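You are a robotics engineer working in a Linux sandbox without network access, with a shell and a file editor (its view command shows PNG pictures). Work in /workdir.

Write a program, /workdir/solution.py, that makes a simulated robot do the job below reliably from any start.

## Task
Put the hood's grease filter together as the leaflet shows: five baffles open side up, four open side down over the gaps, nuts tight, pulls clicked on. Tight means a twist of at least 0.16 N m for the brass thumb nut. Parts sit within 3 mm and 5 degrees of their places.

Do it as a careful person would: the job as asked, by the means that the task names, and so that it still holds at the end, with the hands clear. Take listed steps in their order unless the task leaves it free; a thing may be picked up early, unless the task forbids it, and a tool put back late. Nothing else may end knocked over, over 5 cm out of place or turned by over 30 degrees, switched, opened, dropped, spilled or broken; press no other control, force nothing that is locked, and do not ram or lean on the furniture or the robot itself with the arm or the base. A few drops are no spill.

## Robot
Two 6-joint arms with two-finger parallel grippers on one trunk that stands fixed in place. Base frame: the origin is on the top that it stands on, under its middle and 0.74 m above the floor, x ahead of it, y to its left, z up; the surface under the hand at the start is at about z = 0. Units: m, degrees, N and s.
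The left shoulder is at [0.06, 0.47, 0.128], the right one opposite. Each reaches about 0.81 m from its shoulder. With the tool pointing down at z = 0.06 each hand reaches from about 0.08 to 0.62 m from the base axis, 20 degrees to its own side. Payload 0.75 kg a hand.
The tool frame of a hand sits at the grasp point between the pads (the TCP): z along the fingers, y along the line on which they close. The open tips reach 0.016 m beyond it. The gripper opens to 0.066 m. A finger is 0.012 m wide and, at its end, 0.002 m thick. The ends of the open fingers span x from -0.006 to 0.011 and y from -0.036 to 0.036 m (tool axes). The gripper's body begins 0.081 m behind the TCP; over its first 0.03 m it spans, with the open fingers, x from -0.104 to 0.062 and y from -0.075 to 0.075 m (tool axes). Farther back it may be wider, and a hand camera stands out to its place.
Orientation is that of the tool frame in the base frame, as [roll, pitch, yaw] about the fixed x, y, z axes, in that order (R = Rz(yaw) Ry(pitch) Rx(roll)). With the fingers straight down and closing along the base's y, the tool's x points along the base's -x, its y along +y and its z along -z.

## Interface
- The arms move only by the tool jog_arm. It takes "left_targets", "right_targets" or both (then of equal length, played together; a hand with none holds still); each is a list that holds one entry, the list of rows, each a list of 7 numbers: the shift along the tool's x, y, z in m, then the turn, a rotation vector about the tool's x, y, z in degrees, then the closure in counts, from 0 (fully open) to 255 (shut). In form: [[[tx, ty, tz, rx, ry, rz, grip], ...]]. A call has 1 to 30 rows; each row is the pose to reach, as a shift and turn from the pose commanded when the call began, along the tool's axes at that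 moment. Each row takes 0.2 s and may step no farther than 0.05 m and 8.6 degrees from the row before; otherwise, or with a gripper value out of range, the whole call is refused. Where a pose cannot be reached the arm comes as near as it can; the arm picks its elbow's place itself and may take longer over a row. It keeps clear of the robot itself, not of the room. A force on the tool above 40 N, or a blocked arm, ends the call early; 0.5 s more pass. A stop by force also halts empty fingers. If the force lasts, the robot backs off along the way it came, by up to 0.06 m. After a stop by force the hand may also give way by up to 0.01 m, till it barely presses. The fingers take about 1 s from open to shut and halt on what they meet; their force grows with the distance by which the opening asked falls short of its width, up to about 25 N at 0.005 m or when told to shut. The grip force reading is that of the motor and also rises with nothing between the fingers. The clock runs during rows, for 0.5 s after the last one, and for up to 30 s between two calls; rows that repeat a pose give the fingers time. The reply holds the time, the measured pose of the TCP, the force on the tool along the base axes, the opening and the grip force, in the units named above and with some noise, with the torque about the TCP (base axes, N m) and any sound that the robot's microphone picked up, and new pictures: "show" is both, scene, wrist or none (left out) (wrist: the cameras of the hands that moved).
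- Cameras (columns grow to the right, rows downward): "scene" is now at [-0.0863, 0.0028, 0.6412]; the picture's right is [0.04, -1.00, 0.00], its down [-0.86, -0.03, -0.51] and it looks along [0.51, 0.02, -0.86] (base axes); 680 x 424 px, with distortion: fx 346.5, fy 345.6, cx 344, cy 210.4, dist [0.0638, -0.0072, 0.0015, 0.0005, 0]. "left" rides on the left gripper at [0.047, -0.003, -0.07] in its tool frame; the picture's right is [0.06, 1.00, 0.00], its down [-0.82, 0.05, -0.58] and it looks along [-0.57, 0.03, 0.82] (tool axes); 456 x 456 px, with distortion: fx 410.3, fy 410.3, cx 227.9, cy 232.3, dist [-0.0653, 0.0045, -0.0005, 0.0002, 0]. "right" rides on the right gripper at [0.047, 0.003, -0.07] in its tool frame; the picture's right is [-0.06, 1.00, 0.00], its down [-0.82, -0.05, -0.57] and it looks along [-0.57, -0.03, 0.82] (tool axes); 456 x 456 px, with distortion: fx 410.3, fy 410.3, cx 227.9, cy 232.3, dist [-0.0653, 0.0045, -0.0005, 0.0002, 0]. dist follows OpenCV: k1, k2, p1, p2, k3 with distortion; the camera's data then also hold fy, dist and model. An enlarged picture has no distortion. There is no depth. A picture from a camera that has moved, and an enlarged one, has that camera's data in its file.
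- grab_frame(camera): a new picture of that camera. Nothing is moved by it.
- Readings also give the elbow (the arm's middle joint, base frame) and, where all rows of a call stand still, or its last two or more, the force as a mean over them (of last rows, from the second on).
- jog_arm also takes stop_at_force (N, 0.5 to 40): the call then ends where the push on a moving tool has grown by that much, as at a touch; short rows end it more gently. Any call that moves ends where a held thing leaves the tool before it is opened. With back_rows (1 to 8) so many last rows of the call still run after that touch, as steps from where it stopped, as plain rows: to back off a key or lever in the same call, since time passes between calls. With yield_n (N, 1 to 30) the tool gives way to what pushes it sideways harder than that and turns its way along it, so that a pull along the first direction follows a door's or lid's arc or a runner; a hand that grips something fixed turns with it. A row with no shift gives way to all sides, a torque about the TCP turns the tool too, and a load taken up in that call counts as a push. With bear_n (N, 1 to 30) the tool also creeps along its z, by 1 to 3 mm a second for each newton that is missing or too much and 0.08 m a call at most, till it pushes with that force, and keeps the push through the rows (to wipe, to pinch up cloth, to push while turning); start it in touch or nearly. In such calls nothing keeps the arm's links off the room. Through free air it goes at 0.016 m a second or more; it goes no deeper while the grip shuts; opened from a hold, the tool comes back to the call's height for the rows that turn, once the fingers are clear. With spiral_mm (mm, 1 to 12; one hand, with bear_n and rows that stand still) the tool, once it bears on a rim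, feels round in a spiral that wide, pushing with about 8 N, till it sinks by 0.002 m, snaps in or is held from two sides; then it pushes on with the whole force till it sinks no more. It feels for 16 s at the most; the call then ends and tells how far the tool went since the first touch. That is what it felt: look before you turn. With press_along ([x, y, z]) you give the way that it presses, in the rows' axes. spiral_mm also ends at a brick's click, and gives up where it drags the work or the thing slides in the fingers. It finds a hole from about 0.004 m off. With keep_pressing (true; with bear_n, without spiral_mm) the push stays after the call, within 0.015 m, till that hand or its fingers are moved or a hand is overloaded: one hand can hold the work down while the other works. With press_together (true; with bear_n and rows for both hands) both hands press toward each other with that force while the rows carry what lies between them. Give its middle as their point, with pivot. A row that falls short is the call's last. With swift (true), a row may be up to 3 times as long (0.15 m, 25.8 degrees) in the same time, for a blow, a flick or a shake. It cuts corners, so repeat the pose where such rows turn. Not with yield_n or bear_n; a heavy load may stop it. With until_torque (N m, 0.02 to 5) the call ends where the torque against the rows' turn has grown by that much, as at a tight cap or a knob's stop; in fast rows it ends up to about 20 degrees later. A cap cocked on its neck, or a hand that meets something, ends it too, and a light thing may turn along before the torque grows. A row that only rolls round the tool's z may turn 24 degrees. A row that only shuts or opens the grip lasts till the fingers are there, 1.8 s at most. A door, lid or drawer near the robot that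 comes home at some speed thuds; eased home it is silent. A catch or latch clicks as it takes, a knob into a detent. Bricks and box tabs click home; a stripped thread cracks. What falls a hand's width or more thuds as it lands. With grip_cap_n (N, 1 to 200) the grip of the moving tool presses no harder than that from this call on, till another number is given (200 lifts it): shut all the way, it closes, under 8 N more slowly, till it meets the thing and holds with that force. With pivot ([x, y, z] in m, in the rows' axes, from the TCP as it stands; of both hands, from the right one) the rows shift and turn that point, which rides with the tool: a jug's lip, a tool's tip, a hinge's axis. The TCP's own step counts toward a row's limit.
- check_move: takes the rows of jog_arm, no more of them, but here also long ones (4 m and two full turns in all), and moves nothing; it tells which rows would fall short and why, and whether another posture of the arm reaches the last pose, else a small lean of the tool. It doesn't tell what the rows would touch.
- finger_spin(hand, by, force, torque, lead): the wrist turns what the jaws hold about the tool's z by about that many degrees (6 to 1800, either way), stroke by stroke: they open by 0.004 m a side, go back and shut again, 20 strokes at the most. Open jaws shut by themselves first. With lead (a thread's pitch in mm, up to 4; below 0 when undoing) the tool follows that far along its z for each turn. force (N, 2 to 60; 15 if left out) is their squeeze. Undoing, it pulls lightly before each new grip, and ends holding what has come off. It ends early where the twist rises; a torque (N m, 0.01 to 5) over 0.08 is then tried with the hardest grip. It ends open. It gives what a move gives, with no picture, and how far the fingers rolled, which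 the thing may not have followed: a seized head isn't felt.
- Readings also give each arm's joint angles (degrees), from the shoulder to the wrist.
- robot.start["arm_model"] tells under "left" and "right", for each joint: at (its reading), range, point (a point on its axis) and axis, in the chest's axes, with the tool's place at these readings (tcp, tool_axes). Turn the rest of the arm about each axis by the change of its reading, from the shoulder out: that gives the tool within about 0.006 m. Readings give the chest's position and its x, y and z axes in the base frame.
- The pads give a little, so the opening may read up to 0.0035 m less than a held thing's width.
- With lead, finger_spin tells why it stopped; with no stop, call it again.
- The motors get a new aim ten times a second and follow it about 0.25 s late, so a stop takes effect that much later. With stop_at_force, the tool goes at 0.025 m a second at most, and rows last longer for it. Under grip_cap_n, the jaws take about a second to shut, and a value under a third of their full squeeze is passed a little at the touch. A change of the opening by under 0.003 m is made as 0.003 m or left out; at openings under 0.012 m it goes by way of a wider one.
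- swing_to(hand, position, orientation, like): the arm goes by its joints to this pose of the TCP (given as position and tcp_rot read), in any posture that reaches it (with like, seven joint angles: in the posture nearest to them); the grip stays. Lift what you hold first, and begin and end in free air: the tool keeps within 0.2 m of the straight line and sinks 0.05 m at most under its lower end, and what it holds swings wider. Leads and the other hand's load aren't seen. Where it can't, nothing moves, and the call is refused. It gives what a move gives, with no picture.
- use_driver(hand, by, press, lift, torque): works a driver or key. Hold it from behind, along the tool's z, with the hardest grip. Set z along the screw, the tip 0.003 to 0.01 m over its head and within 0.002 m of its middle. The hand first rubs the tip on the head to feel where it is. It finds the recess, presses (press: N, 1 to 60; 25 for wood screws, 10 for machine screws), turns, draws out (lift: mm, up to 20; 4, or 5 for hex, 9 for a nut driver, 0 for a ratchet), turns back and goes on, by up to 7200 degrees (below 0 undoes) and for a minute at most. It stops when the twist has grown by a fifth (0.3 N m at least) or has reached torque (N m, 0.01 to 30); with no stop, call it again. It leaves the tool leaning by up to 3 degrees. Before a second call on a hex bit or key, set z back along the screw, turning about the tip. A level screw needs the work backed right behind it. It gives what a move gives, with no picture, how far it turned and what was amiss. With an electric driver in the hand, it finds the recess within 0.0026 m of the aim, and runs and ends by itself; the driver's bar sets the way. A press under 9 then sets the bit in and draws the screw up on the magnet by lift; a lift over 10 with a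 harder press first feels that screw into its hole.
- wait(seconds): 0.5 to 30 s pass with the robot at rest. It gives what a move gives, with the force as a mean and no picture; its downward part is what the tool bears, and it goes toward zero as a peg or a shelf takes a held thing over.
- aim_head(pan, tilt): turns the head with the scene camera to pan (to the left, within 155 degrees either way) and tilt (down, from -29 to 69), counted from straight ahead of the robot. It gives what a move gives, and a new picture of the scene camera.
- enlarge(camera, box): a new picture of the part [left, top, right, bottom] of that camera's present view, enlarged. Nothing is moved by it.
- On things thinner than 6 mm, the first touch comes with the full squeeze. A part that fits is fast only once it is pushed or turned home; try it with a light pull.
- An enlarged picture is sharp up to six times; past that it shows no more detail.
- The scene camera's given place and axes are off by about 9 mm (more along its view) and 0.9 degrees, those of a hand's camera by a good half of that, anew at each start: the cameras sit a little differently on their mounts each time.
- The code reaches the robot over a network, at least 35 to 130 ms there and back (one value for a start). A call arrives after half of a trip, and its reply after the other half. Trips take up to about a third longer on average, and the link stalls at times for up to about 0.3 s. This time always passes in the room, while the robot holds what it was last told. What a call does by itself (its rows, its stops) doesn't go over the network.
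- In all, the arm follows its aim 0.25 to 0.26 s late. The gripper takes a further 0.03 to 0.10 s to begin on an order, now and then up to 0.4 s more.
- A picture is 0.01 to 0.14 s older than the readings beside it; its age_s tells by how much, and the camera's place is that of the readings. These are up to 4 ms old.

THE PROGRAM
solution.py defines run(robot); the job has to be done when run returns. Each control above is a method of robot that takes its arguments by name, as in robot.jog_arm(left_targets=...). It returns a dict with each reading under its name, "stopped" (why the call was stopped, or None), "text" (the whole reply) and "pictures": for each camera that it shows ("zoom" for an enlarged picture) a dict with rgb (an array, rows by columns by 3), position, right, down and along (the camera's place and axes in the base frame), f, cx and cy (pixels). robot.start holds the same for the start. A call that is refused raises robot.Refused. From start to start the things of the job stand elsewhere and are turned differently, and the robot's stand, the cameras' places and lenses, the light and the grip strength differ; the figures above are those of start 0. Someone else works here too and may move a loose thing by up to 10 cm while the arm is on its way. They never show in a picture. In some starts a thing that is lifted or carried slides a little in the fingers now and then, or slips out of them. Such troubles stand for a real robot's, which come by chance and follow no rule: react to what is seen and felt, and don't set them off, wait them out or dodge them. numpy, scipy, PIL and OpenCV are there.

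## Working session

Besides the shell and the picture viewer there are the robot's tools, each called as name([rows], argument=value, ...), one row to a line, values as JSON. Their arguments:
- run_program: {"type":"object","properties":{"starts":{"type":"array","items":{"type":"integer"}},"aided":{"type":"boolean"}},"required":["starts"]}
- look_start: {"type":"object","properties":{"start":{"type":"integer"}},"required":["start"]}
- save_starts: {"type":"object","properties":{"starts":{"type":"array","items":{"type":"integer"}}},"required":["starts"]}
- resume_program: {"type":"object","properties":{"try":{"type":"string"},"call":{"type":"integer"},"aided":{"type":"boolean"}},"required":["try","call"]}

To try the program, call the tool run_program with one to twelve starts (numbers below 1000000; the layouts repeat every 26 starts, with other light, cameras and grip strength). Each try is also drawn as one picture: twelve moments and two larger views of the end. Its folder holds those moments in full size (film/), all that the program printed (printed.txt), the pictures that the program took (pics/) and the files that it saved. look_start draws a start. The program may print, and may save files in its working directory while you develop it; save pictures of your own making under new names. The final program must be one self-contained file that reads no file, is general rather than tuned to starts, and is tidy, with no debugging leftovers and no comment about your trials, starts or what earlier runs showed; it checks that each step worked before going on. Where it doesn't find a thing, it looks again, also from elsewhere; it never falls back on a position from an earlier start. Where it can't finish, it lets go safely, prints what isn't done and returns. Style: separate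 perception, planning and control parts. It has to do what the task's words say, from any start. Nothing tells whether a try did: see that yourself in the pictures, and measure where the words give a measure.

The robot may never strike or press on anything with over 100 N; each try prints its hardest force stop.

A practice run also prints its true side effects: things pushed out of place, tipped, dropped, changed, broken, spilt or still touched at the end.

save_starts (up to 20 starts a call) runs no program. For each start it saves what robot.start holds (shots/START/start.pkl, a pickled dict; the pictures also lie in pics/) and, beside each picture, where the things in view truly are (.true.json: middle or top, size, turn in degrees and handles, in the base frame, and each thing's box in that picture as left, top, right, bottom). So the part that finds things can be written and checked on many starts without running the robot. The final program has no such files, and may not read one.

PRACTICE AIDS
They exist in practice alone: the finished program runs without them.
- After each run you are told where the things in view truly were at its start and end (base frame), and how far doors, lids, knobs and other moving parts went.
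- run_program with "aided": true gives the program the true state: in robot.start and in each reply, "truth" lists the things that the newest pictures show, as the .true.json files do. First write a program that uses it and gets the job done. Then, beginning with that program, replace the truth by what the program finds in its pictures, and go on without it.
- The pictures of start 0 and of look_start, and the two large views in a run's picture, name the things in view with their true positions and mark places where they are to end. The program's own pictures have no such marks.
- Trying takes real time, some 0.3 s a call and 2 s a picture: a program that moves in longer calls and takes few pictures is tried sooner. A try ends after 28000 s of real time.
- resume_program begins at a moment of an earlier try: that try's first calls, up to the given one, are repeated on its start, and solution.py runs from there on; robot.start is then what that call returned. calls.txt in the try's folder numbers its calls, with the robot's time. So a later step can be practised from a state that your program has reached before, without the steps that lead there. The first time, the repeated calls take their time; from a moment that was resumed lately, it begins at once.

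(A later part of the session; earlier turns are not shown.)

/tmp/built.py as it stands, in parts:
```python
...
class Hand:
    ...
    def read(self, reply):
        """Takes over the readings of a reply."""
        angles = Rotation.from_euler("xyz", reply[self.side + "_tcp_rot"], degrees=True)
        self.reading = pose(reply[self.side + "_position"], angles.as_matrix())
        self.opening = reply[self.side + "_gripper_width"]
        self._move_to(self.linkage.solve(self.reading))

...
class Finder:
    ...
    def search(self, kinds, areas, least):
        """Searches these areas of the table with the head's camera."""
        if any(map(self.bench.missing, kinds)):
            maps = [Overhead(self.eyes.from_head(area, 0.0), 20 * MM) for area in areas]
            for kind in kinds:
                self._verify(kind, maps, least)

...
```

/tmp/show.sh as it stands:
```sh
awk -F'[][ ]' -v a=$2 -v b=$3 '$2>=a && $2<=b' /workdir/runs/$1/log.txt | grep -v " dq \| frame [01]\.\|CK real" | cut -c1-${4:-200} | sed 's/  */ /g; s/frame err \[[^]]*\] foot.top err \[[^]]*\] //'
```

View /workdir/a.png

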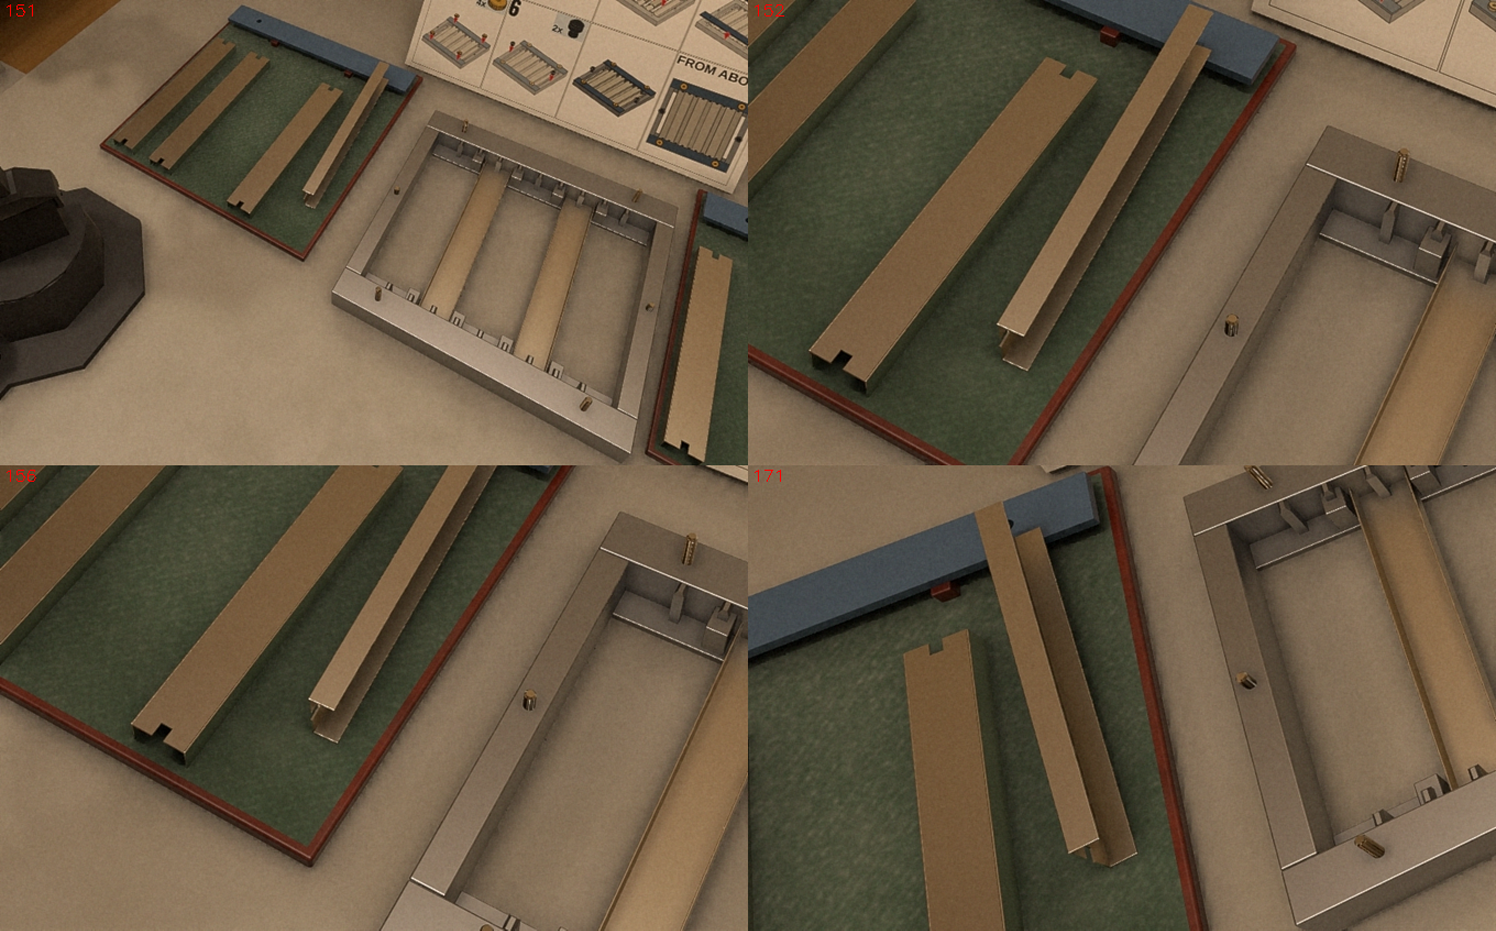

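```bash
cd /workdir; cat > /tmp/ph.py <<'EOF'
import glob,re,sys
import numpy as np
rows=[]
for f in sorted(glob.glob('/workdir/runs/03[3-5]_*/log.txt')):
    L=open(f).read().split('\n'); picked=-99
    for i,l in enumerate(L):
        if ' PICK ' in l: picked=i
        t=re.search(r'try baffle \((.*)\)',l)
        if t and i+1<len(L) and i-picked>2:
            m=re.search(r'ok (\w) baffle ([\d.]+)/p([\d.]+) ext (\d+) u ([\d.]+) \[([^]]*)\] of (.*) \(#(\d)\)',L[i+1])
            if m: rows.append((float(m.group(2)),float(m.group(3)),m.group(1),int(m.group(4)),float(m.group(5)),f.split('/')[-2][:3]+'/'+f.split('/')[-2][9:],l.split()[0][1:],t.group(1),m.group(7)))
print(len(rows))
a=np.array([r[:2] for r in rows]); print(np.percentile(a,[1,5,10,25,50,75],axis=0))
for r in sorted(rows,key=lambda r:r[0]+0.5*r[1])[:70]: print(*r)
EOF
python3 /tmp/ph.py | sed 's/  */ /g; s/ tilt 0.0//' | cut -c1-150
```

```text
360
[[0.6959 0. ]
 [0.72 0.64 ]
 [0.749 0.82 ]
 [0.83 0.86 ]
 [0.87 0.89 ]
 [0.9 0.91 ]]
0.74 0.0 w 39 1.2 035/122 133 259 466 30.0 yaw -2.0 0.74/13 0.67/13 0.65/5 0.71/6
0.75 0.0 w 33 3.9 035/116 182 140 766 7.0 yaw -2.0 0.59/-3 0.75/2 0.73/1
0.75 0.0 w 41 1.1 035/116 306 271 466 30.0 yaw -2.0 0.75/14 0.70/15 0.65/5 0.72/7
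0.81 0.0 w 44 1.3 035/116 369 264 475 31.0 yaw -2.0 0.81/17 0.68/15 0.70/7 0.71/7
0.62 0.38 w 47 3.8 035/116 497 154 766 7.0 yaw -2.0 0.40/-12 0.41/-11 0.62/1 0.59/0
0.65 0.45 w 56 1.0 035/126 238 586 736 7.0 yaw 24.0 0.65/14 0.62/15 0.65/14 0.58/10
0.88 0.0 H 83 1.1 033/77 169 358 -47 10.9 yaw 1.7 tilt 0.1 0.88/41 0.87/28 0.93/45
0.92 0.0 H 85 1.1 033/71 238 334 1 11.0 yaw -0.1 tilt 0.1 0.92/45 0.90/29 0.94/46
0.93 0.0 H 79 0.9 033/77 206 356 1 10.9 yaw 1.7 tilt 0.1 0.93/43 0.84/16 0.92/44
0.63 0.61 w 103 1.4 035/126 383 609 252 7.0 yaw -68.0 0.63/25 0.69/32 0.50/9 0.62/20
0.7 0.56 w 75 0.4 035/126 189 312 658 7.0 yaw 0.0 0.70/24 0.70/23 0.58/9 0.62/10
0.71 0.59 H 120 2.6 035/121 62 482 355 34.0 yaw 90.0 0.71/35 0.69/33 0.69/25 0.67/27
0.73 0.59 H 103 1.5 035/116 447 318 -68 35.0 yaw 0.0 0.55/5 0.51/4 0.73/35 0.72/34
0.71 0.64 H 120 2.4 035/116 54 481 349 30.0 yaw 90.0 0.71/35 0.61/23 0.71/30 0.71/32
0.72 0.63 H 100 2.6 034/102 53 480 306 33.0 yaw 90.0 0.51/12 0.53/14 0.72/29 0.73/30
0.73 0.62 H 101 2.3 034/79 56 485 157 30.0 yaw 90.0 0.64/28 0.68/32 0.73/31 0.72/31
0.73 0.63 H 123 2.7 035/112 53 484 358 33.0 yaw 90.0 0.73/37 0.69/34 0.74/30 0.74/30
0.74 0.64 H 123 4.1 033/60 65 478 382 29.0 yaw 90.0 0.74/32 0.69/13 0.70/34
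0.75 0.62 H 102 1.3 035/116 457 326 -69 34.0 yaw 2.0 0.57/7 0.55/9 0.75/36 0.76/38
0.72 0.74 H 65 2.1 035/116 684 331 32 17.0 yaw 1.2 tilt 179.9 0.66/19 0.72/19 0.58/14
0.75 0.71 H 123 2.4 034/79 58 487 -410 31.0 yaw 90.0 0.75/42 0.75/42 0.71/26 0.71/29
0.75 0.72 H 93 0.7 035/121 59 339 -246 16.0 yaw 0.0 0.43/7 0.44/8 0.75/34 0.75/33
0.72 0.81 H 125 1.3 035/114 60 315 394 16.0 yaw 0.0 0.72/41 0.64/25 0.60/22
0.69 0.88 H 128 1.2 035/121 143 321 -185 16.0 yaw 0.0 0.69/39 0.51/12 0.51/12
0.71 0.86 H 129 1.3 035/116 48 320 -185 16.0 yaw 0.0 0.71/42 0.57/18 0.55/16
0.72 0.85 H 129 1.0 034/101 53 277 239 16.0 yaw 2.0 0.72/44 0.56/16 0.57/18
0.72 0.85 H 131 1.3 035/113 48 320 81 16.0 yaw 0.0 0.72/43 0.57/17 0.54/15
0.79 0.71 H 93 0.5 035/121 66 327 462 16.0 yaw 0.0 0.50/14 0.49/14 0.79/38 0.79/38
0.71 0.88 H 127 1.3 033/63 64 321 394 16.0 yaw 0.0 0.71/41 0.64/26
0.73 0.84 H 127 1.1 034/78 52 317 -169 16.0 yaw 0.0 0.73/43 0.57/17 0.56/16
0.73 0.85 H 129 1.2 033/63 60 283 -181 16.0 yaw 0.0 0.73/44 0.55/16
0.76 0.79 H 96 3.3 035/116 682 327 23 25.0 yaw 0.0 0.58/10 0.63/20 0.73/23 0.76/28
0.74 0.83 H 126 1.7 035/119 49 321 -188 16.0 yaw 0.0 0.74/44 0.52/10 0.52/11
0.72 0.87 H 125 1.6 035/121 68 324 403 16.0 yaw 0.0 0.72/41 0.60/21 0.65/26
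0.74 0.84 H 129 1.2 034/99 53 315 -172 16.0 yaw 0.0 0.74/45 0.56/16 0.56/16
0.74 0.84 H 125 0.8 035/122 58 318 393 16.0 yaw 0.0 0.74/44 0.65/24 0.63/23
0.73 0.86 H 130 1.1 035/122 418 320 -185 16.0 yaw 0.0 0.73/44 0.54/15 0.53/14
0.75 0.83 H 123 0.2 033/54 64 90 -197 7.0 yaw 90.0 0.75/45 0.55/16
0.71 0.91 H 127 1.1 034/101 50 280 -235 16.0 yaw 0.0 0.71/42 0.51/11 0.51/12
0.73 0.88 H 105 0.7 033/60 50 330 -121 16.0 yaw 0.0 0.51/16 0.73/36
0.71 0.92 H 127 1.3 034/102 57 327 -236 16.0 yaw 0.0 0.71/41 0.61/20 0.57/17
0.72 0.9 H 127 1.2 034/82 51 272 187 16.0 yaw 0.0 0.72/42 0.50/11 0.53/13
0.73 0.88 H 129 1.0 035/113 55 378 437 7.0 yaw 16.0 0.73/45 0.53/13 0.54/15
0.75 0.85 H 128 1.3 033/77 47 320 -182 16.0 yaw 0.0 0.75/47 0.53/13
0.72 0.92 H 129 1.4 033/65 50 317 178 16.0 yaw 0.0 0.72/42 0.53/13
0.73 0.9 H 124 1.3 034/102 61 320 351 16.0 yaw 0.0 0.73/42 0.59/20 0.59/21
0.75 0.86 H 129 1.4 035/110 51 320 -191 16.0 yaw -2.0 0.75/46 0.55/15 0.57/18
0.75 0.87 H 108 0.6 034/98 54 341 -124 16.0 yaw 0.0 0.46/10 0.51/16 0.75/40
0.73 0.91 H 125 0.9 035/119 60 322 278 16.0 yaw 0.0 0.73/44 0.56/16 0.55/16
0.77 0.84 H 112 0.3 035/114 203 154 -128 7.0 yaw 88.0 0.77/44 0.60/17 0.60/17
0.77 0.84 H 129 1.6 035/120 53 327 -187 16.0 yaw 0.0 0.77/49 0.54/15 0.54/15
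0.74 0.91 H 126 1.1 033/60 57 315 281 16.0 yaw 0.0 0.74/45 0.63/22
0.76 0.87 H 124 1.2 033/65 59 320 -282 16.0 yaw 0.0 0.76/46 0.58/17
0.76 0.87 H 128 1.1 033/66 51 321 -178 16.0 yaw 0.0 0.76/48 0.56/16
0.77 0.85 H 124 1.3 035/110 60 323 392 16.0 yaw 0.0 0.77/48 0.61/22 0.61/23
0.78 0.83 H 122 2.0 035/121 64 324 285 16.0 yaw 0.0 0.78/45 0.67/23 0.68/24
0.76 0.88 H 129 1.3 033/61 51 318 79 16.0 yaw 0.0 0.76/48 0.55/16
0.81 0.79 H 112 0.6 033/60 62 129 -186 7.0 yaw 68.0 0.81/48 0.65/21 0.81/48
0.78 0.86 H 125 1.1 034/82 56 272 303 16.0 yaw 0.0 0.78/50 0.62/22 0.62/22
0.74 0.95 H 105 1.3 035/121 60 329 -133 16.0 yaw 0.0 0.38/-1 0.48/13 0.74/36
0.8 0.83 H 126 1.1 034/98 64 318 409 16.0 yaw 0.0 0.80/52 0.64/25 0.63/24
0.78 0.88 H 108 0.6 033/54 54 329 -130 16.0 yaw 0.0 0.48/13 0.78/43
0.81 0.82 H 127 1.3 033/69 59 320 277 16.0 yaw 0.0 0.81/54 0.51/12
0.8 0.84 H 123 0.9 035/122 56 318 277 16.0 yaw 0.0 0.80/51 0.63/22 0.63/22
0.8 0.85 H 125 1.1 033/61 61 320 -384 16.0 yaw 0.0 0.80/52 0.61/21
0.79 0.87 H 128 1.4 034/85 59 320 -242 16.0 yaw -2.0 0.79/51 0.60/19 0.58/19
0.78 0.89 H 106 0.7 035/116 50 330 -130 16.0 yaw 0.0 0.51/15 0.52/18 0.78/42
0.79 0.88 H 129 1.3 034/81 53 321 -197 16.0 yaw 0.0 0.79/52 0.51/12 0.61/22
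0.79 0.88 H 122 1.3 034/82 58 277 -284 16.0 yaw 0.0 0.79/49 0.62/20 0.62/21
0.82 0.82 H 123 1.4 035/110 56 321 275 16.0 yaw 0.0 0.82/53 0.65/24 0.65/23
```

```bash
cd /workdir; cat > /tmp/sl.py <<'EOF'
import glob,re
for f in sorted(glob.glob('/workdir/runs/0[23]*_*/log.txt')):
    L=open(f).read().split('\n'); pick=None; n=0
    for i,l in enumerate(L):
        if ' PICK ' in l: pick=l; moves=[]; n+=1
        if ' MOVE ' in l and pick: moves.append(l.split()[3])
        if 'SETBACK' in l and ('held thing left' in l or 'has left the' in l) and pick:
            nxt=next((x for x in L[i+1:] if ' PICK ' in x),'')
            t=lambda s:float(re.search(r' (\d+)s\]',s).group(1))
            print(f.split('/')[-2],'pick#',n,re.search(r'PICK (\D+)',pick).group(1)[:14],re.search(r'\((.*?)\)',pick).group(1),moves,'dt',t(l)-t(pick),'| next',nxt and re.search(r'\((.*?)\)',nxt).group(1))
EOF
python3 /tmp/sl.py | sed 's/  */ /g; s/yaw//g; s/tilt//g' | cut -c1-160; ls -d runs/03[3-5]_* | wc -l; cat src/a_geometry.py | sed -n 100,220p
```

```text
025_start28 pick# 11 clamp bar [- 492 -256 21.2  89.9  0.0 ['seat'] dt 22.0 | next 378 -47 26.1  172.2  3.0
033_start54 pick# 7 upper baffle [ 330 336 16.2  180.0  180.0 [] dt 11.0 | next 329 -242 16.1  179.9  180.0
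033_start54 pick# 19 thumb nut [ 610 -251 6.6  165.0  0.9 [] dt 10.0 | next 602 -201 6.5  -135.0  0.9
033_start64 pick# 5 lower baffle [ 330 513 16.0  179.9  180.0 [] dt 15.0 | next 330 512 16.0  179.6  180.0
033_start64 pick# 14 thumb nut [ 306 -511 6.5  -15.0  0.4 ['seat'] dt 161.0 | next 
033_start64 pick# 14 thumb nut [ 306 -511 6.5  -15.0  0.4 ['seat'] dt 178.0 | next 
033_start64 pick# 14 thumb nut [ 306 -511 6.5  -15.0  0.4 ['seat'] dt 191.0 | next 
033_start65 pick# 16 thumb nut [ 64 -292 6.4  30.0  0.4 ['seat'] dt 162.0 | next 398 -448 23.0  0.0  1.6
033_start65 pick# 16 thumb nut [ 64 -292 6.4  30.0  0.4 ['seat'] dt 180.0 | next 398 -448 23.0  0.0  1.6
033_start65 pick# 16 thumb nut [ 64 -292 6.4  30.0  0.4 ['seat'] dt 197.0 | next 398 -448 23.0  0.0  1.6
033_start69 pick# 17 thumb nut [- 46 -284 6.4  15.0  0.5 [] dt 18.0 | next 
034_start100 pick# 3 lower baffle [ 332 82 16.0  0.2  0.0 [] dt 12.0 | next 331 81 16.0  0.3  0.0
034_start81 pick# 15 thumb nut [ 172 -132 6.4  45.0  0.2 [] dt 25.0 | next 222 -400 15.4  45.0  0.5
034_start98 pick# 8 upper baffle [ 325 463 16.1  -179.2  180.0 [] dt 12.0 | next 327 346 16.2  -179.1  180.0
035_start116 pick# 4 lower baffle p 330 395 16.0  -0.1  0.0 ['seat'] dt 22.0 | next 330 -298 16.1  179.9  180.0
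035_start119 pick# 12 thumb nut play 587 -379 6.5  15.0  0.7 ['seat'] dt 18.0 | next 268 -347 15.5  30.0  0.1
035_start119 pick# 13 thumb nut play 268 -347 15.5  30.0  0.1 [] dt 14.0 | next 323 -477 6.5  0.0  0.8
035_start121 pick# 11 upper baffle p 330 -242 16.2  179.9  180.0 [] dt 18.0 | next 330 -247 16.1  -180.0  180.0
035_start121 pick# 15 thumb nut play 294 -422 6.4  -75.0  0.5 [] dt 15.0 | next 290 -420 6.5  75.0  0.6
34
    return np.asarray(vector, float) / norm(vector)


def wrap(angle, period=2 * math.pi):
    return (angle + period / 2) % period - period / 2


def heading(t):
    """Direction of a pose's x axis, seen from above."""
    return math.atan2(t[1, 0], t[0, 0])


def spread(shift_mm, turn_deg):
    """Six standard deviations; each argument is one number or three."""
    return np.r_[np.ones(3) * shift_mm * MM, np.ones(3) * turn_deg * DEG]


def box(x, y, z):
    return np.array(list(itertools.product(x, y, z)), float)


def lathe(profile, x=0.0, y=0.0, sides=24):
    """Corners of an upright round body with the given (radius, height) rings."""
    angles = np.arange(sides) * 2 * math.pi / sides
    return np.array([[x + r * math.cos(a), y + r * math.sin(a), z] for r, z in profile for a in angles])


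class Shape:
    """A union of convex solids (given by their corners, in mm), with points sampled along its edges."""

    def __init__(self, solids, holes=(), step=2.0):
        hulls = [ConvexHull(np.asarray(corners) * MM) for corners in solids]
        faces = [np.unique(hull.equations.round(7), axis=0) for hull in hulls]
        self.solids = [(planes, hull.points[hull.vertices]) for planes, hull in zip(faces, hulls)]
        self.corners = np.vstack([corners for _, corners in self.solids])
        self.triangles = np.vstack([hull.points[hull.simplices] for hull in hulls])
        self.planes = np.vstack(faces)
        self.first_plane = np.cumsum([0] + [len(f) for f in faces[:-1]])
        edges = [edge for hull in hulls for edge in self._hull_edges(hull, step * MM)]
        edges += [self._hole_edge(*hole) for hole in holes]
        points, tangents, side_a, side_b, kind = (np.concatenate(column) for column in zip(*edges))
        edge = np.concatenate([np.full(len(e[0]), i) for i, e in enumerate(edges)])
        keep = (kind == self.RIM) | self._on_outline(points, tangents, kind)
        self.points, self.tangents, self.kind, self.edge = points[keep], tangents[keep], kind[keep], edge[keep]
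        self.side_a, self.side_b = side_a[keep], side_b[keep]

    CREASE, ROUND, RIM = 0, 1, 2

    def _hull_edges(self, hull, step):
        for i, (triangle, neighbours) in enumerate(zip(hull.simplices, hull.neighbors)):
            for k, j in enumerate(neighbours):
                a, b = hull.equations[i, :3], hull.equations[j, :3]
                if j < i or a @ b > 0.9999:
                    continue
                start, end = hull.points[np.delete(triangle, k)]
                count = max(1, round(norm(end - start) / step))
                points = start + np.outer((np.arange(count) + 0.5) / count, end - start)
                kind = self.ROUND if a @ b > math.cos(32 * DEG) else self.CREASE
                yield (points, *(np.tile(v, (count, 1)) for v in (unit(end - start), a, b)), np.full(count, kind))

    def _hole_edge(self, x, y, z, radius, facing):
        angles = np.arange(16) * math.pi / 8
        tangents = np.c_[-np.sin(angles), np.cos(angles), np.zeros(16)]
        normals = np.tile(Z * facing, (16, 1))
        return lathe([(radius, z)], x, y, 16) * MM, tangents, normals, normals, np.full(16, self.RIM)

    def _on_outline(self, points, tangents, kind):
        """False where an edge of one solid is buried in the union or lies in one of its faces."""
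        u = np.cross(tangents, unit([0.31, 0.57, 0.76]))
        u /= np.linalg.norm(u, axis=1, keepdims=True)
        v = np.cross(tangents, u)
        angles = np.arange(12) * math.pi / 6 + 0.05
        filled = sum((self.distance(points + 0.1 * MM * (u * math.cos(a) + v * math.sin(a))) < 0).astype(int)
                     for a in angles)
        return np.where(kind == self.ROUND, filled <= 6, (filled != 6) & (filled < 12))

    def joined(self, pieces):
        """The edges and faces of this shape together with those of other (shape, pose) pieces."""
        whole = copy.copy(self)
        for shape, place in pieces:
            rotation, normals = place[:3, :3].T, shape.planes[:, :3] @ place[:3, :3].T
            added = dict(points=carry(place, shape.points), tangents=shape.tangents @ rotation,
                         side_a=shape.side_a @ rotation, side_b=shape.side_b @ rotation,
                         kind=shape.kind, edge=shape.edge + whole.edge.max() + 1,
                         planes=np.c_[normals, shape.planes[:, 3] - normals @ place[:3, 3]],
                         first_plane=shape.first_plane + len(whole.planes))
            for name, values in added.items():
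                setattr(whole, name, np.concatenate([getattr(whole, name), values]))
        return whole

    @functools.cache
    def skin(self, step):
        """The corners, and points all over the surface about a step apart."""
        points = []
        for a, b, c in self.triangles:
            shares = np.linspace(0, 1, math.ceil(2 * max(norm(b - a), norm(c - a), norm(c - b)) / step) + 1)
            u, v = (grid.reshape(-1, 1) for grid in np.meshgrid(shares, shares))
            points.append(a + u * (b - a) + u * v * (c - b))
        points = np.vstack(points)
        return np.vstack([self.corners, points[np.unique(points // step, axis=0, return_index=True)[1]]])

    def distance(self, points):
        """A lower bound of the distance from the surface; negative inside."""
        heights = points @ self.planes[:, :3].T + self.planes[:, 3]
        return np.maximum.reduceat(heights, self.first_plane, axis=1).min(axis=1)

    def hides(self, eye, points, margin=-0.12 * MM):
        """Whether the shape, grown by the margin, lies between the eye and each point."""
        at_eye = self.planes[:, :3] @ eye + self.planes[:, 3] - margin
        slope = (points - eye) @ self.planes[:, :3].T
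        slope[np.abs(slope) < 1e-12] = 1e-12
        crossing = -at_eye / slope
        enter = np.maximum.reduceat(np.where(slope < 0, crossing, 0.0), self.first_plane, axis=1)
        leave = np.minimum.reduceat(np.where(slope > 0, crossing, 1.0), self.first_plane, axis=1)
        return (np.maximum(enter, 0.0) < np.minimum(leave, 1.0)).any(axis=1)

    def facing(self, eye):
        """Indices of the edge points that can show to an eye, before hiding is considered."""
        towards = eye - self.points
        a, b = (towards * self.side_a).sum(axis=1) > 0, (towards * self.side_b).sum(axis=1) > 0
        return np.flatnonzero(np.where(self.kind == self.ROUND, a != b, a | b))
```

```bash
cd /workdir; cat dev/replay.py dev/edit.py; sed -n 1,100p src/a_geometry.py | grep -n -A6 "^def moved\|^def gap\|^def about"; sed -n 150,221p src/b_models.py | head -30
```

```text
"""offline replay of stored pictures against checkpoints"""
import json,re,os,glob
from pm import pics as _pics
def picture(run,call,_c={}):
    if run not in _c: _c[run]=_pics(run)
    f=_c[run][call]; d=json.load(open(f[:-4]+'.json')); d['rgb']=cv2.imread(f)[...,::-1]
    d['name']=f[:-4].split('_')[-1]
    return d
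def view_of(job,run,call):
    d=picture(run,call); v=View(d)
    if d['name'] in SIDES:
        h=job.bench.hands[d['name']]; h._move_to(h.linkage.solve(v.reported@inv(h.camera.nominal))); v.camera=h.camera; v.side=d['name']
    else:
        job.eyes.head.nominal=v.reported; v.camera=job.eyes.head; v.side=None
    return v
def cks(run): return sorted(int(f[-8:-4]) for f in glob.glob('/workdir/runs/%s/ck/*.pkl'%run))
def loglines(run):
    out=[]
    for l in open('/workdir/runs/%s/log.txt'%run):
        m=re.match(r'\[(\d+) \d+s\] (.*)',l)
        if m: out.append((int(m.group(1)),re.sub(' +',' ',m.group(2).strip())))
    return out
def nums(s): return np.array([float(x) for x in re.findall(r'-?\d+\.?\d*',s)])
def sub(p,*pairs):
    p='/workdir/src/'+p if '/' not in p else p
    s=open(p).read()
    for a,b in pairs:
        assert s.count(a)==1,(p,a,s.count(a))
        s=s.replace(a,b)
    open(p,'w').write(s)
def cut(p,a,b,new):
    p='/workdir/src/'+p if '/' not in p else p
    s=open(p).read(); assert s.count(a)==1,(a,s.count(a)); i=s.index(a); j=s.index(b,i) if b else len(s); open(p,'w').write(s[:i]+new+s[j:])
75:def moved(t, six):
76-    """The pose shifted and turned about its own origin, along the world's axes."""
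77-    return pose(t[:3, 3] + six[:3], rot(six[3:6]) @ t[:3, :3])
78-
79-
80:def gap(start, end):
81-    """What `moved` needs to get from one pose to the other."""
82-    return np.r_[end[:3, 3] - start[:3, 3], rotvec(end[:3, :3] @ start[:3, :3].T)]
83-
84-
85:def about(point, t):
86-    """The same motion, with its turn made about a point."""
87-    return pose(point) @ t @ pose(-np.asarray(point))
88-
89-
90-def carry(t, points):
91-    """Points moved by a pose, or by each of a stack of poses."""
        return aside < max(self.caught, 4 * MM) and above < self.caught

    def take(self, thing):
        """Notes that a part lies in the seat. That is all, unless it has to be fastened."""
        self.thing, self.done = thing, not self.proud


def leaflet_steps():
    """The seats of each step of the leaflet, in its order."""
    return [[Seat("lower baffle", BAFFLES, (0, y, 11), UPRIGHT, 24, 9) for y in range(-96, 97, 48)],
            [Seat("upper baffle", BAFFLES, (0, y, 17), INVERTED, 19, 3.5) for y in range(-72, 73, 48)],
            [Seat("clamp bar", BARS, (x, 0, 31), turn(Z, 90 * DEG), 21, 4.5) for x in (-121, 121)],
            [Seat("thumb nut", NUTS, (x, y, 40.5), UPRIGHT, 8.5, 4, 6.5) for x in (-121, 121) for y in (-100, 100)],
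            [Seat("pull", PULLS, (0, y, 42), UPRIGHT, 9, 4, 1) for y in (-135, 135)]]


class Linkage:
    """An arm's geometry. Its joints are waist, shoulder, elbow, forearm roll, wrist pitch and wrist roll."""

    UPPER_ARM, FOREARM, HAND = 0.3059, 0.3, 0.2
    WAIST_INWARD, WAIST_OUTWARD = 75.5 * DEG, 63.5 * DEG
    STRAIGHTEST, WELL_BENT = 16 * DEG, 34 * DEG

    def __init__(self, shoulder):
        self.shoulder = np.asarray(shoulder, float)
        self.outward = math.copysign(1, shoulder[1])
        waist = sorted([self.outward * self.WAIST_OUTWARD, -self.outward * self.WAIST_INWARD])
        self.lowest = np.r_[waist[0], -88 * DEG, self.STRAIGHTEST, np.radians([-170, 14, -172])]
        self.highest = np.r_[waist[1], np.radians([78, 162, 170, 122, 172])]
```

```bash
cd /workdir; grep -n "SETBACK" runs/035_start119/log.txt runs/035_start122/log.txt runs/035_start127/log.txt runs/035_start126/log.txt runs/035_start110/log.txt| cut -c10-150; python3 /tmp/ph.py >/dev/null; sed -i 's/try baffle/try clamp bar/; s/ok (\\w) baffle/ok (\\w) bar/; s/\[:70\]/[:8]/' /tmp/ph.py; python3 /tmp/ph.py | cut -c1-150
```

```text
start119/log.txt:947:[444 615s] SETBACK the right arm stopped: stopped in row 7 (right hand): the held thing left the tool; the commanded pos
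start119/log.txt:967:[468 641s] SETBACK the right arm stopped: stopped in row 6 (right hand): the held thing left the tool; the commanded pos
start119/log.txt:1115:[561 790s] SETBACK the thumb nut isn't tight on its bar
start122/log.txt:409:[224 320s] SETBACK the lower baffle doesn't go into its seat
start122/log.txt:781:[392 564s] SETBACK the baffle isn't where it was
start127/log.txt:1383:[771 1098s] SETBACK the right fingers have met something above the thumb nut
start127/log.txt:1396:[781 1112s] SETBACK the right fingers have met something above the thumb nut
start126/log.txt:221:[131 196s] SETBACK the baffle isn't where it was
start126/log.txt:240:[143 211s] SETBACK the baffle isn't where it was
start126/log.txt:309:[191 278s] SETBACK the baffle isn't where it was
start126/log.txt:568:[327 479s] SETBACK the baffle isn't where it was
start110/log.txt:1348:[697 1013s] SETBACK the thumb nut isn't where it was
start110/log.txt:1601:[849 1241s] SETBACK the pull isn't where it was
68
[[0.94   0.83  ]
 [0.95   0.85  ]
 [0.95   0.86  ]
 [0.96   0.8875]
 [0.97   0.92  ]
 [0.98   0.95  ]]
0.94 0.83 H 80 1.1 033/63 47 498 -262 18.0 yaw 90.0 tilt 0.0 0.94/44
0.94 0.83 H 81 0.8 033/65 45 495 298 18.0 yaw 90.0 tilt 0.0 0.94/45
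0.95 0.84 H 82 1.1 033/69 44 495 -259 18.0 yaw 90.0 tilt 0.0 0.95/46
0.95 0.85 H 76 0.7 033/66 45 492 398 18.0 yaw 90.0 tilt 0.0 0.95/43
0.95 0.85 H 81 1.2 035/122 44 494 -256 18.0 yaw 90.0 tilt 0.0 0.95/45
0.95 0.85 H 79 0.9 035/122 46 495 395 18.0 yaw 90.0 tilt 0.0 0.95/44
0.95 0.86 H 78 1.0 034/85 45 498 -316 18.0 yaw 90.0 tilt 0.0 0.95/44
0.95 0.86 H 79 1.0 034/98 44 507 -250 18.0 yaw 90.0 tilt 0.0 0.95/45
```

```bash
cd /workdir; sh /tmp/show.sh 035_start119 478 562 170 | grep -v "ok w nut\|ok H nut\|slid" | cut -c1-130 | tail -62
```

```text
[478 656s] try thumb nut (323 -477 6.5 yaw 0.0 tilt 0.8)
[482 661s] open r 0 -> 23.2 [0. 0. 7.] [-0.5 -1.2 -0.3 0.2 0.1 0.1]
[484 663s] TRUTH nut err [-0.5 1.1 -1.6] true rel [ -8. -535. 91.] yaw -158.0 -89.0 tilt 1
[484 663s] MOVE seat right (213 -46 47.1 yaw 1.1 tilt 0.1) held [ 3. 0.1 14.2 -0.2 0.2 -0. ] 0.7s
[486 667s] TRUTH nut err [-1.2 -0.2 -0.1] true rel [-117. -103. 94.] yaw -157.0 -89.0 tilt 1
[489 669s] NO H nut 0.00 ext 0 u 0.0 [0. 0. 0. 0. 0. 0.] of 0.00/-0 (#0)
[489 669s] TRUTH nut err [-1.1 0.4 0.6] true rel [-116. -105. 59.] yaw -157.0 -89.0 tilt 1
[489 669s] misfit 3.0 -1.0 [ 1.9 -2.3 -1. -0.1 0.1 0.1]
[491 671s] TRUTH nut err [-1.5 0. 0.4] true rel [-115. -101. 63.] yaw -157.0 -89.0 tilt 1
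[491 671s] misfit 2.9 2.8 [ 2.5 1.3 2.8 0.1 -0. 0.2]
[493 673s] TRUTH nut err [-1.9 0.6 0.6] true rel [-117. -104. 57.] yaw -158.0 -89.0 tilt 1
[493 673s] misfit 1.2 -3.0 [ 0.1 -1.1 -3. -0.1 -0.1 -0.2]
[495 675s] TRUTH nut err [-1.7 0.2 0.7] true rel [-118. -103. 50.] yaw -157.0 -89.0 tilt 1
[495 675s] misfit 0.9 1.2 [-0.6 -0.6 1.2 0.1 0.2 0.2]
[495 675s] misfit 0.9 1.2 [-0.6 -0.6 1.2 0.1 0.2 0.2]
[497 676s] TRUTH nut err [-2.4 -0.3 0.9] true rel [-117. -102. 47.] yaw -157.0 -89.0 tilt 1
[497 676s] misfit 0.4 2.3 [-0.4 -0. 2.3 0.2 0.1 0.2]
[497 676s] misfit 0.4 2.3 [-0.4 -0. 2.3 0.2 0.1 0.2]
[498 678s] open r 33 -> 33.3 [-0. -1. 0.] [ 0.1 -0.5 0.9 0.1 0.1 0.3]
[501 679s] misfit 0.4 0.3 [-0.4 -0. 0.3 -0. -0. 0. ]
[501 679s] TRUTH nut err [-0.3 0.6 0.4] true rel [-119. -103. 47.] yaw -157.0 -89.0 tilt 0
[501 679s] UPRIGHT right [-168. 168.]
[509 695s] open r 0 -> 24.6 [-0. -2. 5.] [ 0.9 -0.6 -0.7 -0.1 0.1 -0.1]
[510 700s] roll 147 twist 0.01 z 62.1 w 24.6 [ 0. -2. 2.] 
[510 700s] stroke from turns 0.00 
[511 700s] open r 36 -> 35.6 [-0. -2. 2.] [ 0.3 -0.3 -1.8 0.1 0.1 -0. ]
[515 708s] open r 0 -> 24.6 [-2. -2. 6.] [ 0.8 -0.7 -0.6 -0.1 0.1 -0.1]
[516 712s] roll 147 twist 0.07 z 62.3 w 24.4 [-0. -0. 7.] 
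[516 712s] stroke from turns 0.88 
[517 713s] open r 36 -> 35.6 [-1. -3. 0.] [ 1.4 -0.9 -2. -0.5 0.2 -0.2]
[521 720s] open r 0 -> 24.1 [2. 0. 6.] [ 1.8 -0. -0.7 0.1 -0.4 -0.2]
[522 724s] roll 147 twist 0.00 z 61.9 w 23.0 [2. 4. 4.] 
[522 724s] stroke from turns 1.75 
[523 725s] open r 36 -> 36.1 [-0. -0. 1.] [ 0.1 0.2 -2.7 0.2 -0.3 -0. ]
[528 733s] open r 0 -> 23.2 [-0. -1. 5.] [ 0.9 -0.4 -0.8 -0.1 -0.2 -0. ]
[529 737s] roll 147 twist 0.04 z 56.1 w 23.0 [0. 0. 3.] 
[529 737s] stroke from turns 2.62 
[530 738s] open r 36 -> 36.1 [-1. -2. 0.] [ 0.2 -0.1 -1.7 -0. -0.2 -0.2]
[534 745s] open r 0 -> 23.0 [-1. -3. 4.] [ 1.1 -0.2 -0.9 0.3 0.1 -0.4]
[535 748s] roll 147 twist 0.08 z 58.6 w 23.0 [-0. -0. 3.] 
[535 748s] stroke from turns 3.50 
[536 750s] open r 36 -> 36.1 [-0. -3. 0.] [ 0.5 -0.6 -2.1 -0.1 0. -0.2]
[540 756s] open r 0 -> 23.0 [1. 1. 7.] [ 1. -0.4 -0.6 -0. -0.2 -0.1]
[541 761s] roll 147 twist 0.03 z 59.1 w 23.0 [ 1. -1. -0.] 
[541 761s] stroke from turns 4.37 
[542 762s] open r 36 -> 36.1 [ 0. -1. -0.] [-0.5 -0.5 -1.6 -0. 0. 0.3]
[547 769s] open r 0 -> 23.0 [-1. -2. 6.] [ 1.2 -0.5 0.1 -0. -0.2 -0.1]
[548 777s] STOPPED jog_arm stopped in row 30 (right hand): the torque grew by the amount asked; the commanded pose is now the meas
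[548 777s] TEXT jog_arm ['stopped in row 30 (right hand): the torque grew by the amount asked; the commanded pose is now the measu
[548 777s] roll 134 twist -0.18 z 58.5 w 23.0 [ 0. 1. -1.] STOP
[548 777s] stroke from turns 5.25 seated
[549 778s] open r 36 -> 36.1 [ 1. -1. -1.] [ 1.9 -0.3 -0.8 -0.1 -0.3 1.5]
[555 786s] open r 0 -> 23.0 [-1. -2. 6.] [ 1.1 -0.6 -0.8 -0.1 -0.2 -0. ]
[556 787s] roll -128 twist 0.33 z 56.6 w 23.0 [0. 1. 6.] 
[557 788s] tightened 0.30 friction 0.04
[558 789s] open r 36 -> 36.1 [-1. 1. 2.] [ 0.6 -0.7 -1.7 -0.1 -0.1 -0.3]
[561 790s] misfit 0.3 2.5 [-0.3 0.3 2.5 -0.4 -3.5 2.7]
[561 790s] TRUTH nut err [-1.3 0.9 3.1] true rel [-118. -103. 40.] yaw -177.0 -89.0 tilt 0
[561 790s] SETBACK the thumb nut isn't tight on its bar
[562 793s] UPRIGHT right [-168. 168.]
```

```bash
cd /workdir; sh /tmp/show.sh 035_start127 760 795 150 | head -48
```

```text
[760 1080s] roll 14 twist 0.32 z 58.6 w 23.2 [ 0. -1. 0.] 
[761 1080s] tightened 0.29 friction 0.03
[762 1082s] open l 36 -> 36.2 [-5. 5. -1.] [-1.4 -0.6 1.8 0. 0. -0.7]
[763 1084s] slid l 105 [-0.8 -1. -0.2 -0.1 -0. 0.2] [ 0. -0. -4.]
[765 1084s] ok w nut 0.72 ext 93 u 2.5 [ 0.6 -1.1 1.2 -0.1 -0.1 -0.1] of 0.72/27 (#0)
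[765 1084s] ok H nut 0.86 ext 78 u 2.5 [-0.7 0.5 -0.4 -0. -0. 0. ] of 0.86/33 (#0)
[765 1084s] ok w nut 0.73 ext 85 u 1.7 [ 1.4 -2.1 1. -8.6 -8.1 -0.8] of 0.73/28 (#0)
[765 1084s] ok H nut 0.84 ext 78 u 3.2 [-0.8 1.2 -0.1 1.1 -0.4 0.1] of 0.84/29 (#0)
[765 1084s] ok H nut 0.93 ext 77 u 0.4 [ 0.2 0.3 -0.7 0.6 -1.8 2.6] of 0.93/42 (#0)
[765 1084s] ok w nut 0.72 ext 88 u 4.0 [ 0.4 -1.4 2.2 -1.1 0. -1.9] of 0.72/18 (#0)
[765 1084s] misfit 0.3 0.3 [-0.3 -0.2 0.3 -0. -0. -0. ]
[765 1084s] TRUTH nut err [ 0. 200.8 0.5] true rel [ 120. -100. 40.] yaw -57.0 -90.0 tilt 
[765 1084s] PICK thumb nut play 8 [-121. 100.] right (184 -472 6.4 yaw -150.0 tilt 0.4) grip [ -2.3 3.6 16.4 -13.8 -22.4 -2.7] 1.0s
[768 1094s] try thumb nut (184 -472 6.4 yaw -150.0 tilt 0.4)
[768 1094s] ok w nut 0.94 ext 94 u 0.6 [ 1.3 -1.5 -0. 0.1 -0.3 -0. ] of 0.94/52 0.50/11 (#0)
[769 1096s] slid r 50 [-0.8 0.2 -0.1 0. 0.3 -0.1] [ 1. -0. 2.]
[770 1096s] ok w nut 0.82 ext 91 u 1.0 [ 0.4 -0.2 0.3 -0.1 -0.2 0. ] of 0.82/40 0.84/42 (#0)
[771 1098s] TEXT jog_arm ["right hand out of reach, approached as far as the arm can: row 3 (row 3: the arm would meet the robot's body; short by 0.00
[771 1098s] SETBACK the right fingers have met something above the thumb nut
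[772 1099s] slid r 103 [-2.5 0.5 -2. 0. 0.8 -0.1] [-0. -0. -4.]
[776 1104s] ok H nut 0.87 ext 93 u 1.5 [-1. 1.1 0.2 -0.1 0.2 0. ] of 0.87/44 (#0)
[776 1104s] PICK thumb nut play 8 [-121. 100.] right (183 -472 6.7 yaw -150.0 tilt 0.5) grip [ -2.3 3.6 16.4 -13.8 -22.4 -2.7] 0.9s
[778 1109s] try thumb nut (183 -472 6.7 yaw -150.0 tilt 0.5)
[778 1109s] ok w nut 0.91 ext 90 u 0.2 [ 0.5 -0.6 -0. 0. -0.1 -0. ] of 0.91/48 0.55/15 (#0)
[779 1111s] slid r 51 [ 0.8 1.3 0.7 -0. 0.1 0.1] [ 1. -0. 3.]
[780 1111s] ok w nut 0.87 ext 91 u 0.4 [ 0.3 -0.1 -0. 0. -0.1 -0. ] of 0.87/45 (#0)
[781 1112s] TEXT jog_arm ["right hand out of reach, approached as far as the arm can: row 4 (row 4: the arm would meet the robot's body; short by 0.00
[781 1112s] SETBACK the right fingers have met something above the thumb nut
[782 1114s] slid r 103 [-1.6 -0.5 -2.2 0. 0.8 0.1] [-0. 0. -3.]
[786 1119s] ok H nut 0.86 ext 92 u 1.0 [-0.6 0.6 0.1 -0.1 0.2 0. ] of 0.86/44 (#0)
[786 1119s] PICK thumb nut play 8 [-121. 100.] right (183 -472 6.8 yaw -165.0 tilt 0.6) grip [ -4.3 3.6 16. -13.7 -29.8 -3.7] 0.9s
[788 1124s] try thumb nut (183 -472 6.8 yaw -165.0 tilt 0.6)
[788 1124s] ok w nut 0.87 ext 86 u 0.4 [ 0.8 -0.9 -0. 0.3 -0.1 -0. ] of 0.87/42 0.51/11 (#0)
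[789 1126s] slid r 47 [ 1.6 -0.5 -0.8 0. 0.2 0.1] [ 1. -1. 3.]
[790 1126s] ok w nut 0.89 ext 88 u 0.4 [ 0.3 0.1 0. -0. -0. 0. ] of 0.89/45 (#0)
[791 1128s] slid r 25 [ 3. -0.4 1.9 -0.1 0.1 0.1] [ 4. -3. 24.]
[792 1129s] slid r 25 [ 2.7 -0.3 1.9 -0. -0.8 0.3] [ 7. -3. 17.]
[793 1130s] open r 0 -> 25.8 [ 6. 0. 18.] [ 2.4 2.6 2.6 0.7 -1. 0.2]
[794 1132s] slid r 103 [-0.3 0.6 -1.8 -0.6 0.3 -0.1] [-0. -1. -3.]
[795 1132s] NO w nut 0.45 ext 68 u 1.0 [ 0.5 -0.4 -2.5 0.2 -0.6 0. ] of 0.46/3 0.45/4 (#1)
[795 1132s] TRUTH nut err [ -27.3 -375. 45.8] true rel [-120. -101. 40.] yaw -117.0 -90.0 t
[795 1132s] MOVE seat right (202 105 47.2 yaw 120.5 tilt 0.1) held [ -7.1 0.7 18.4 0. -29.3 0. ] 0.6s
```

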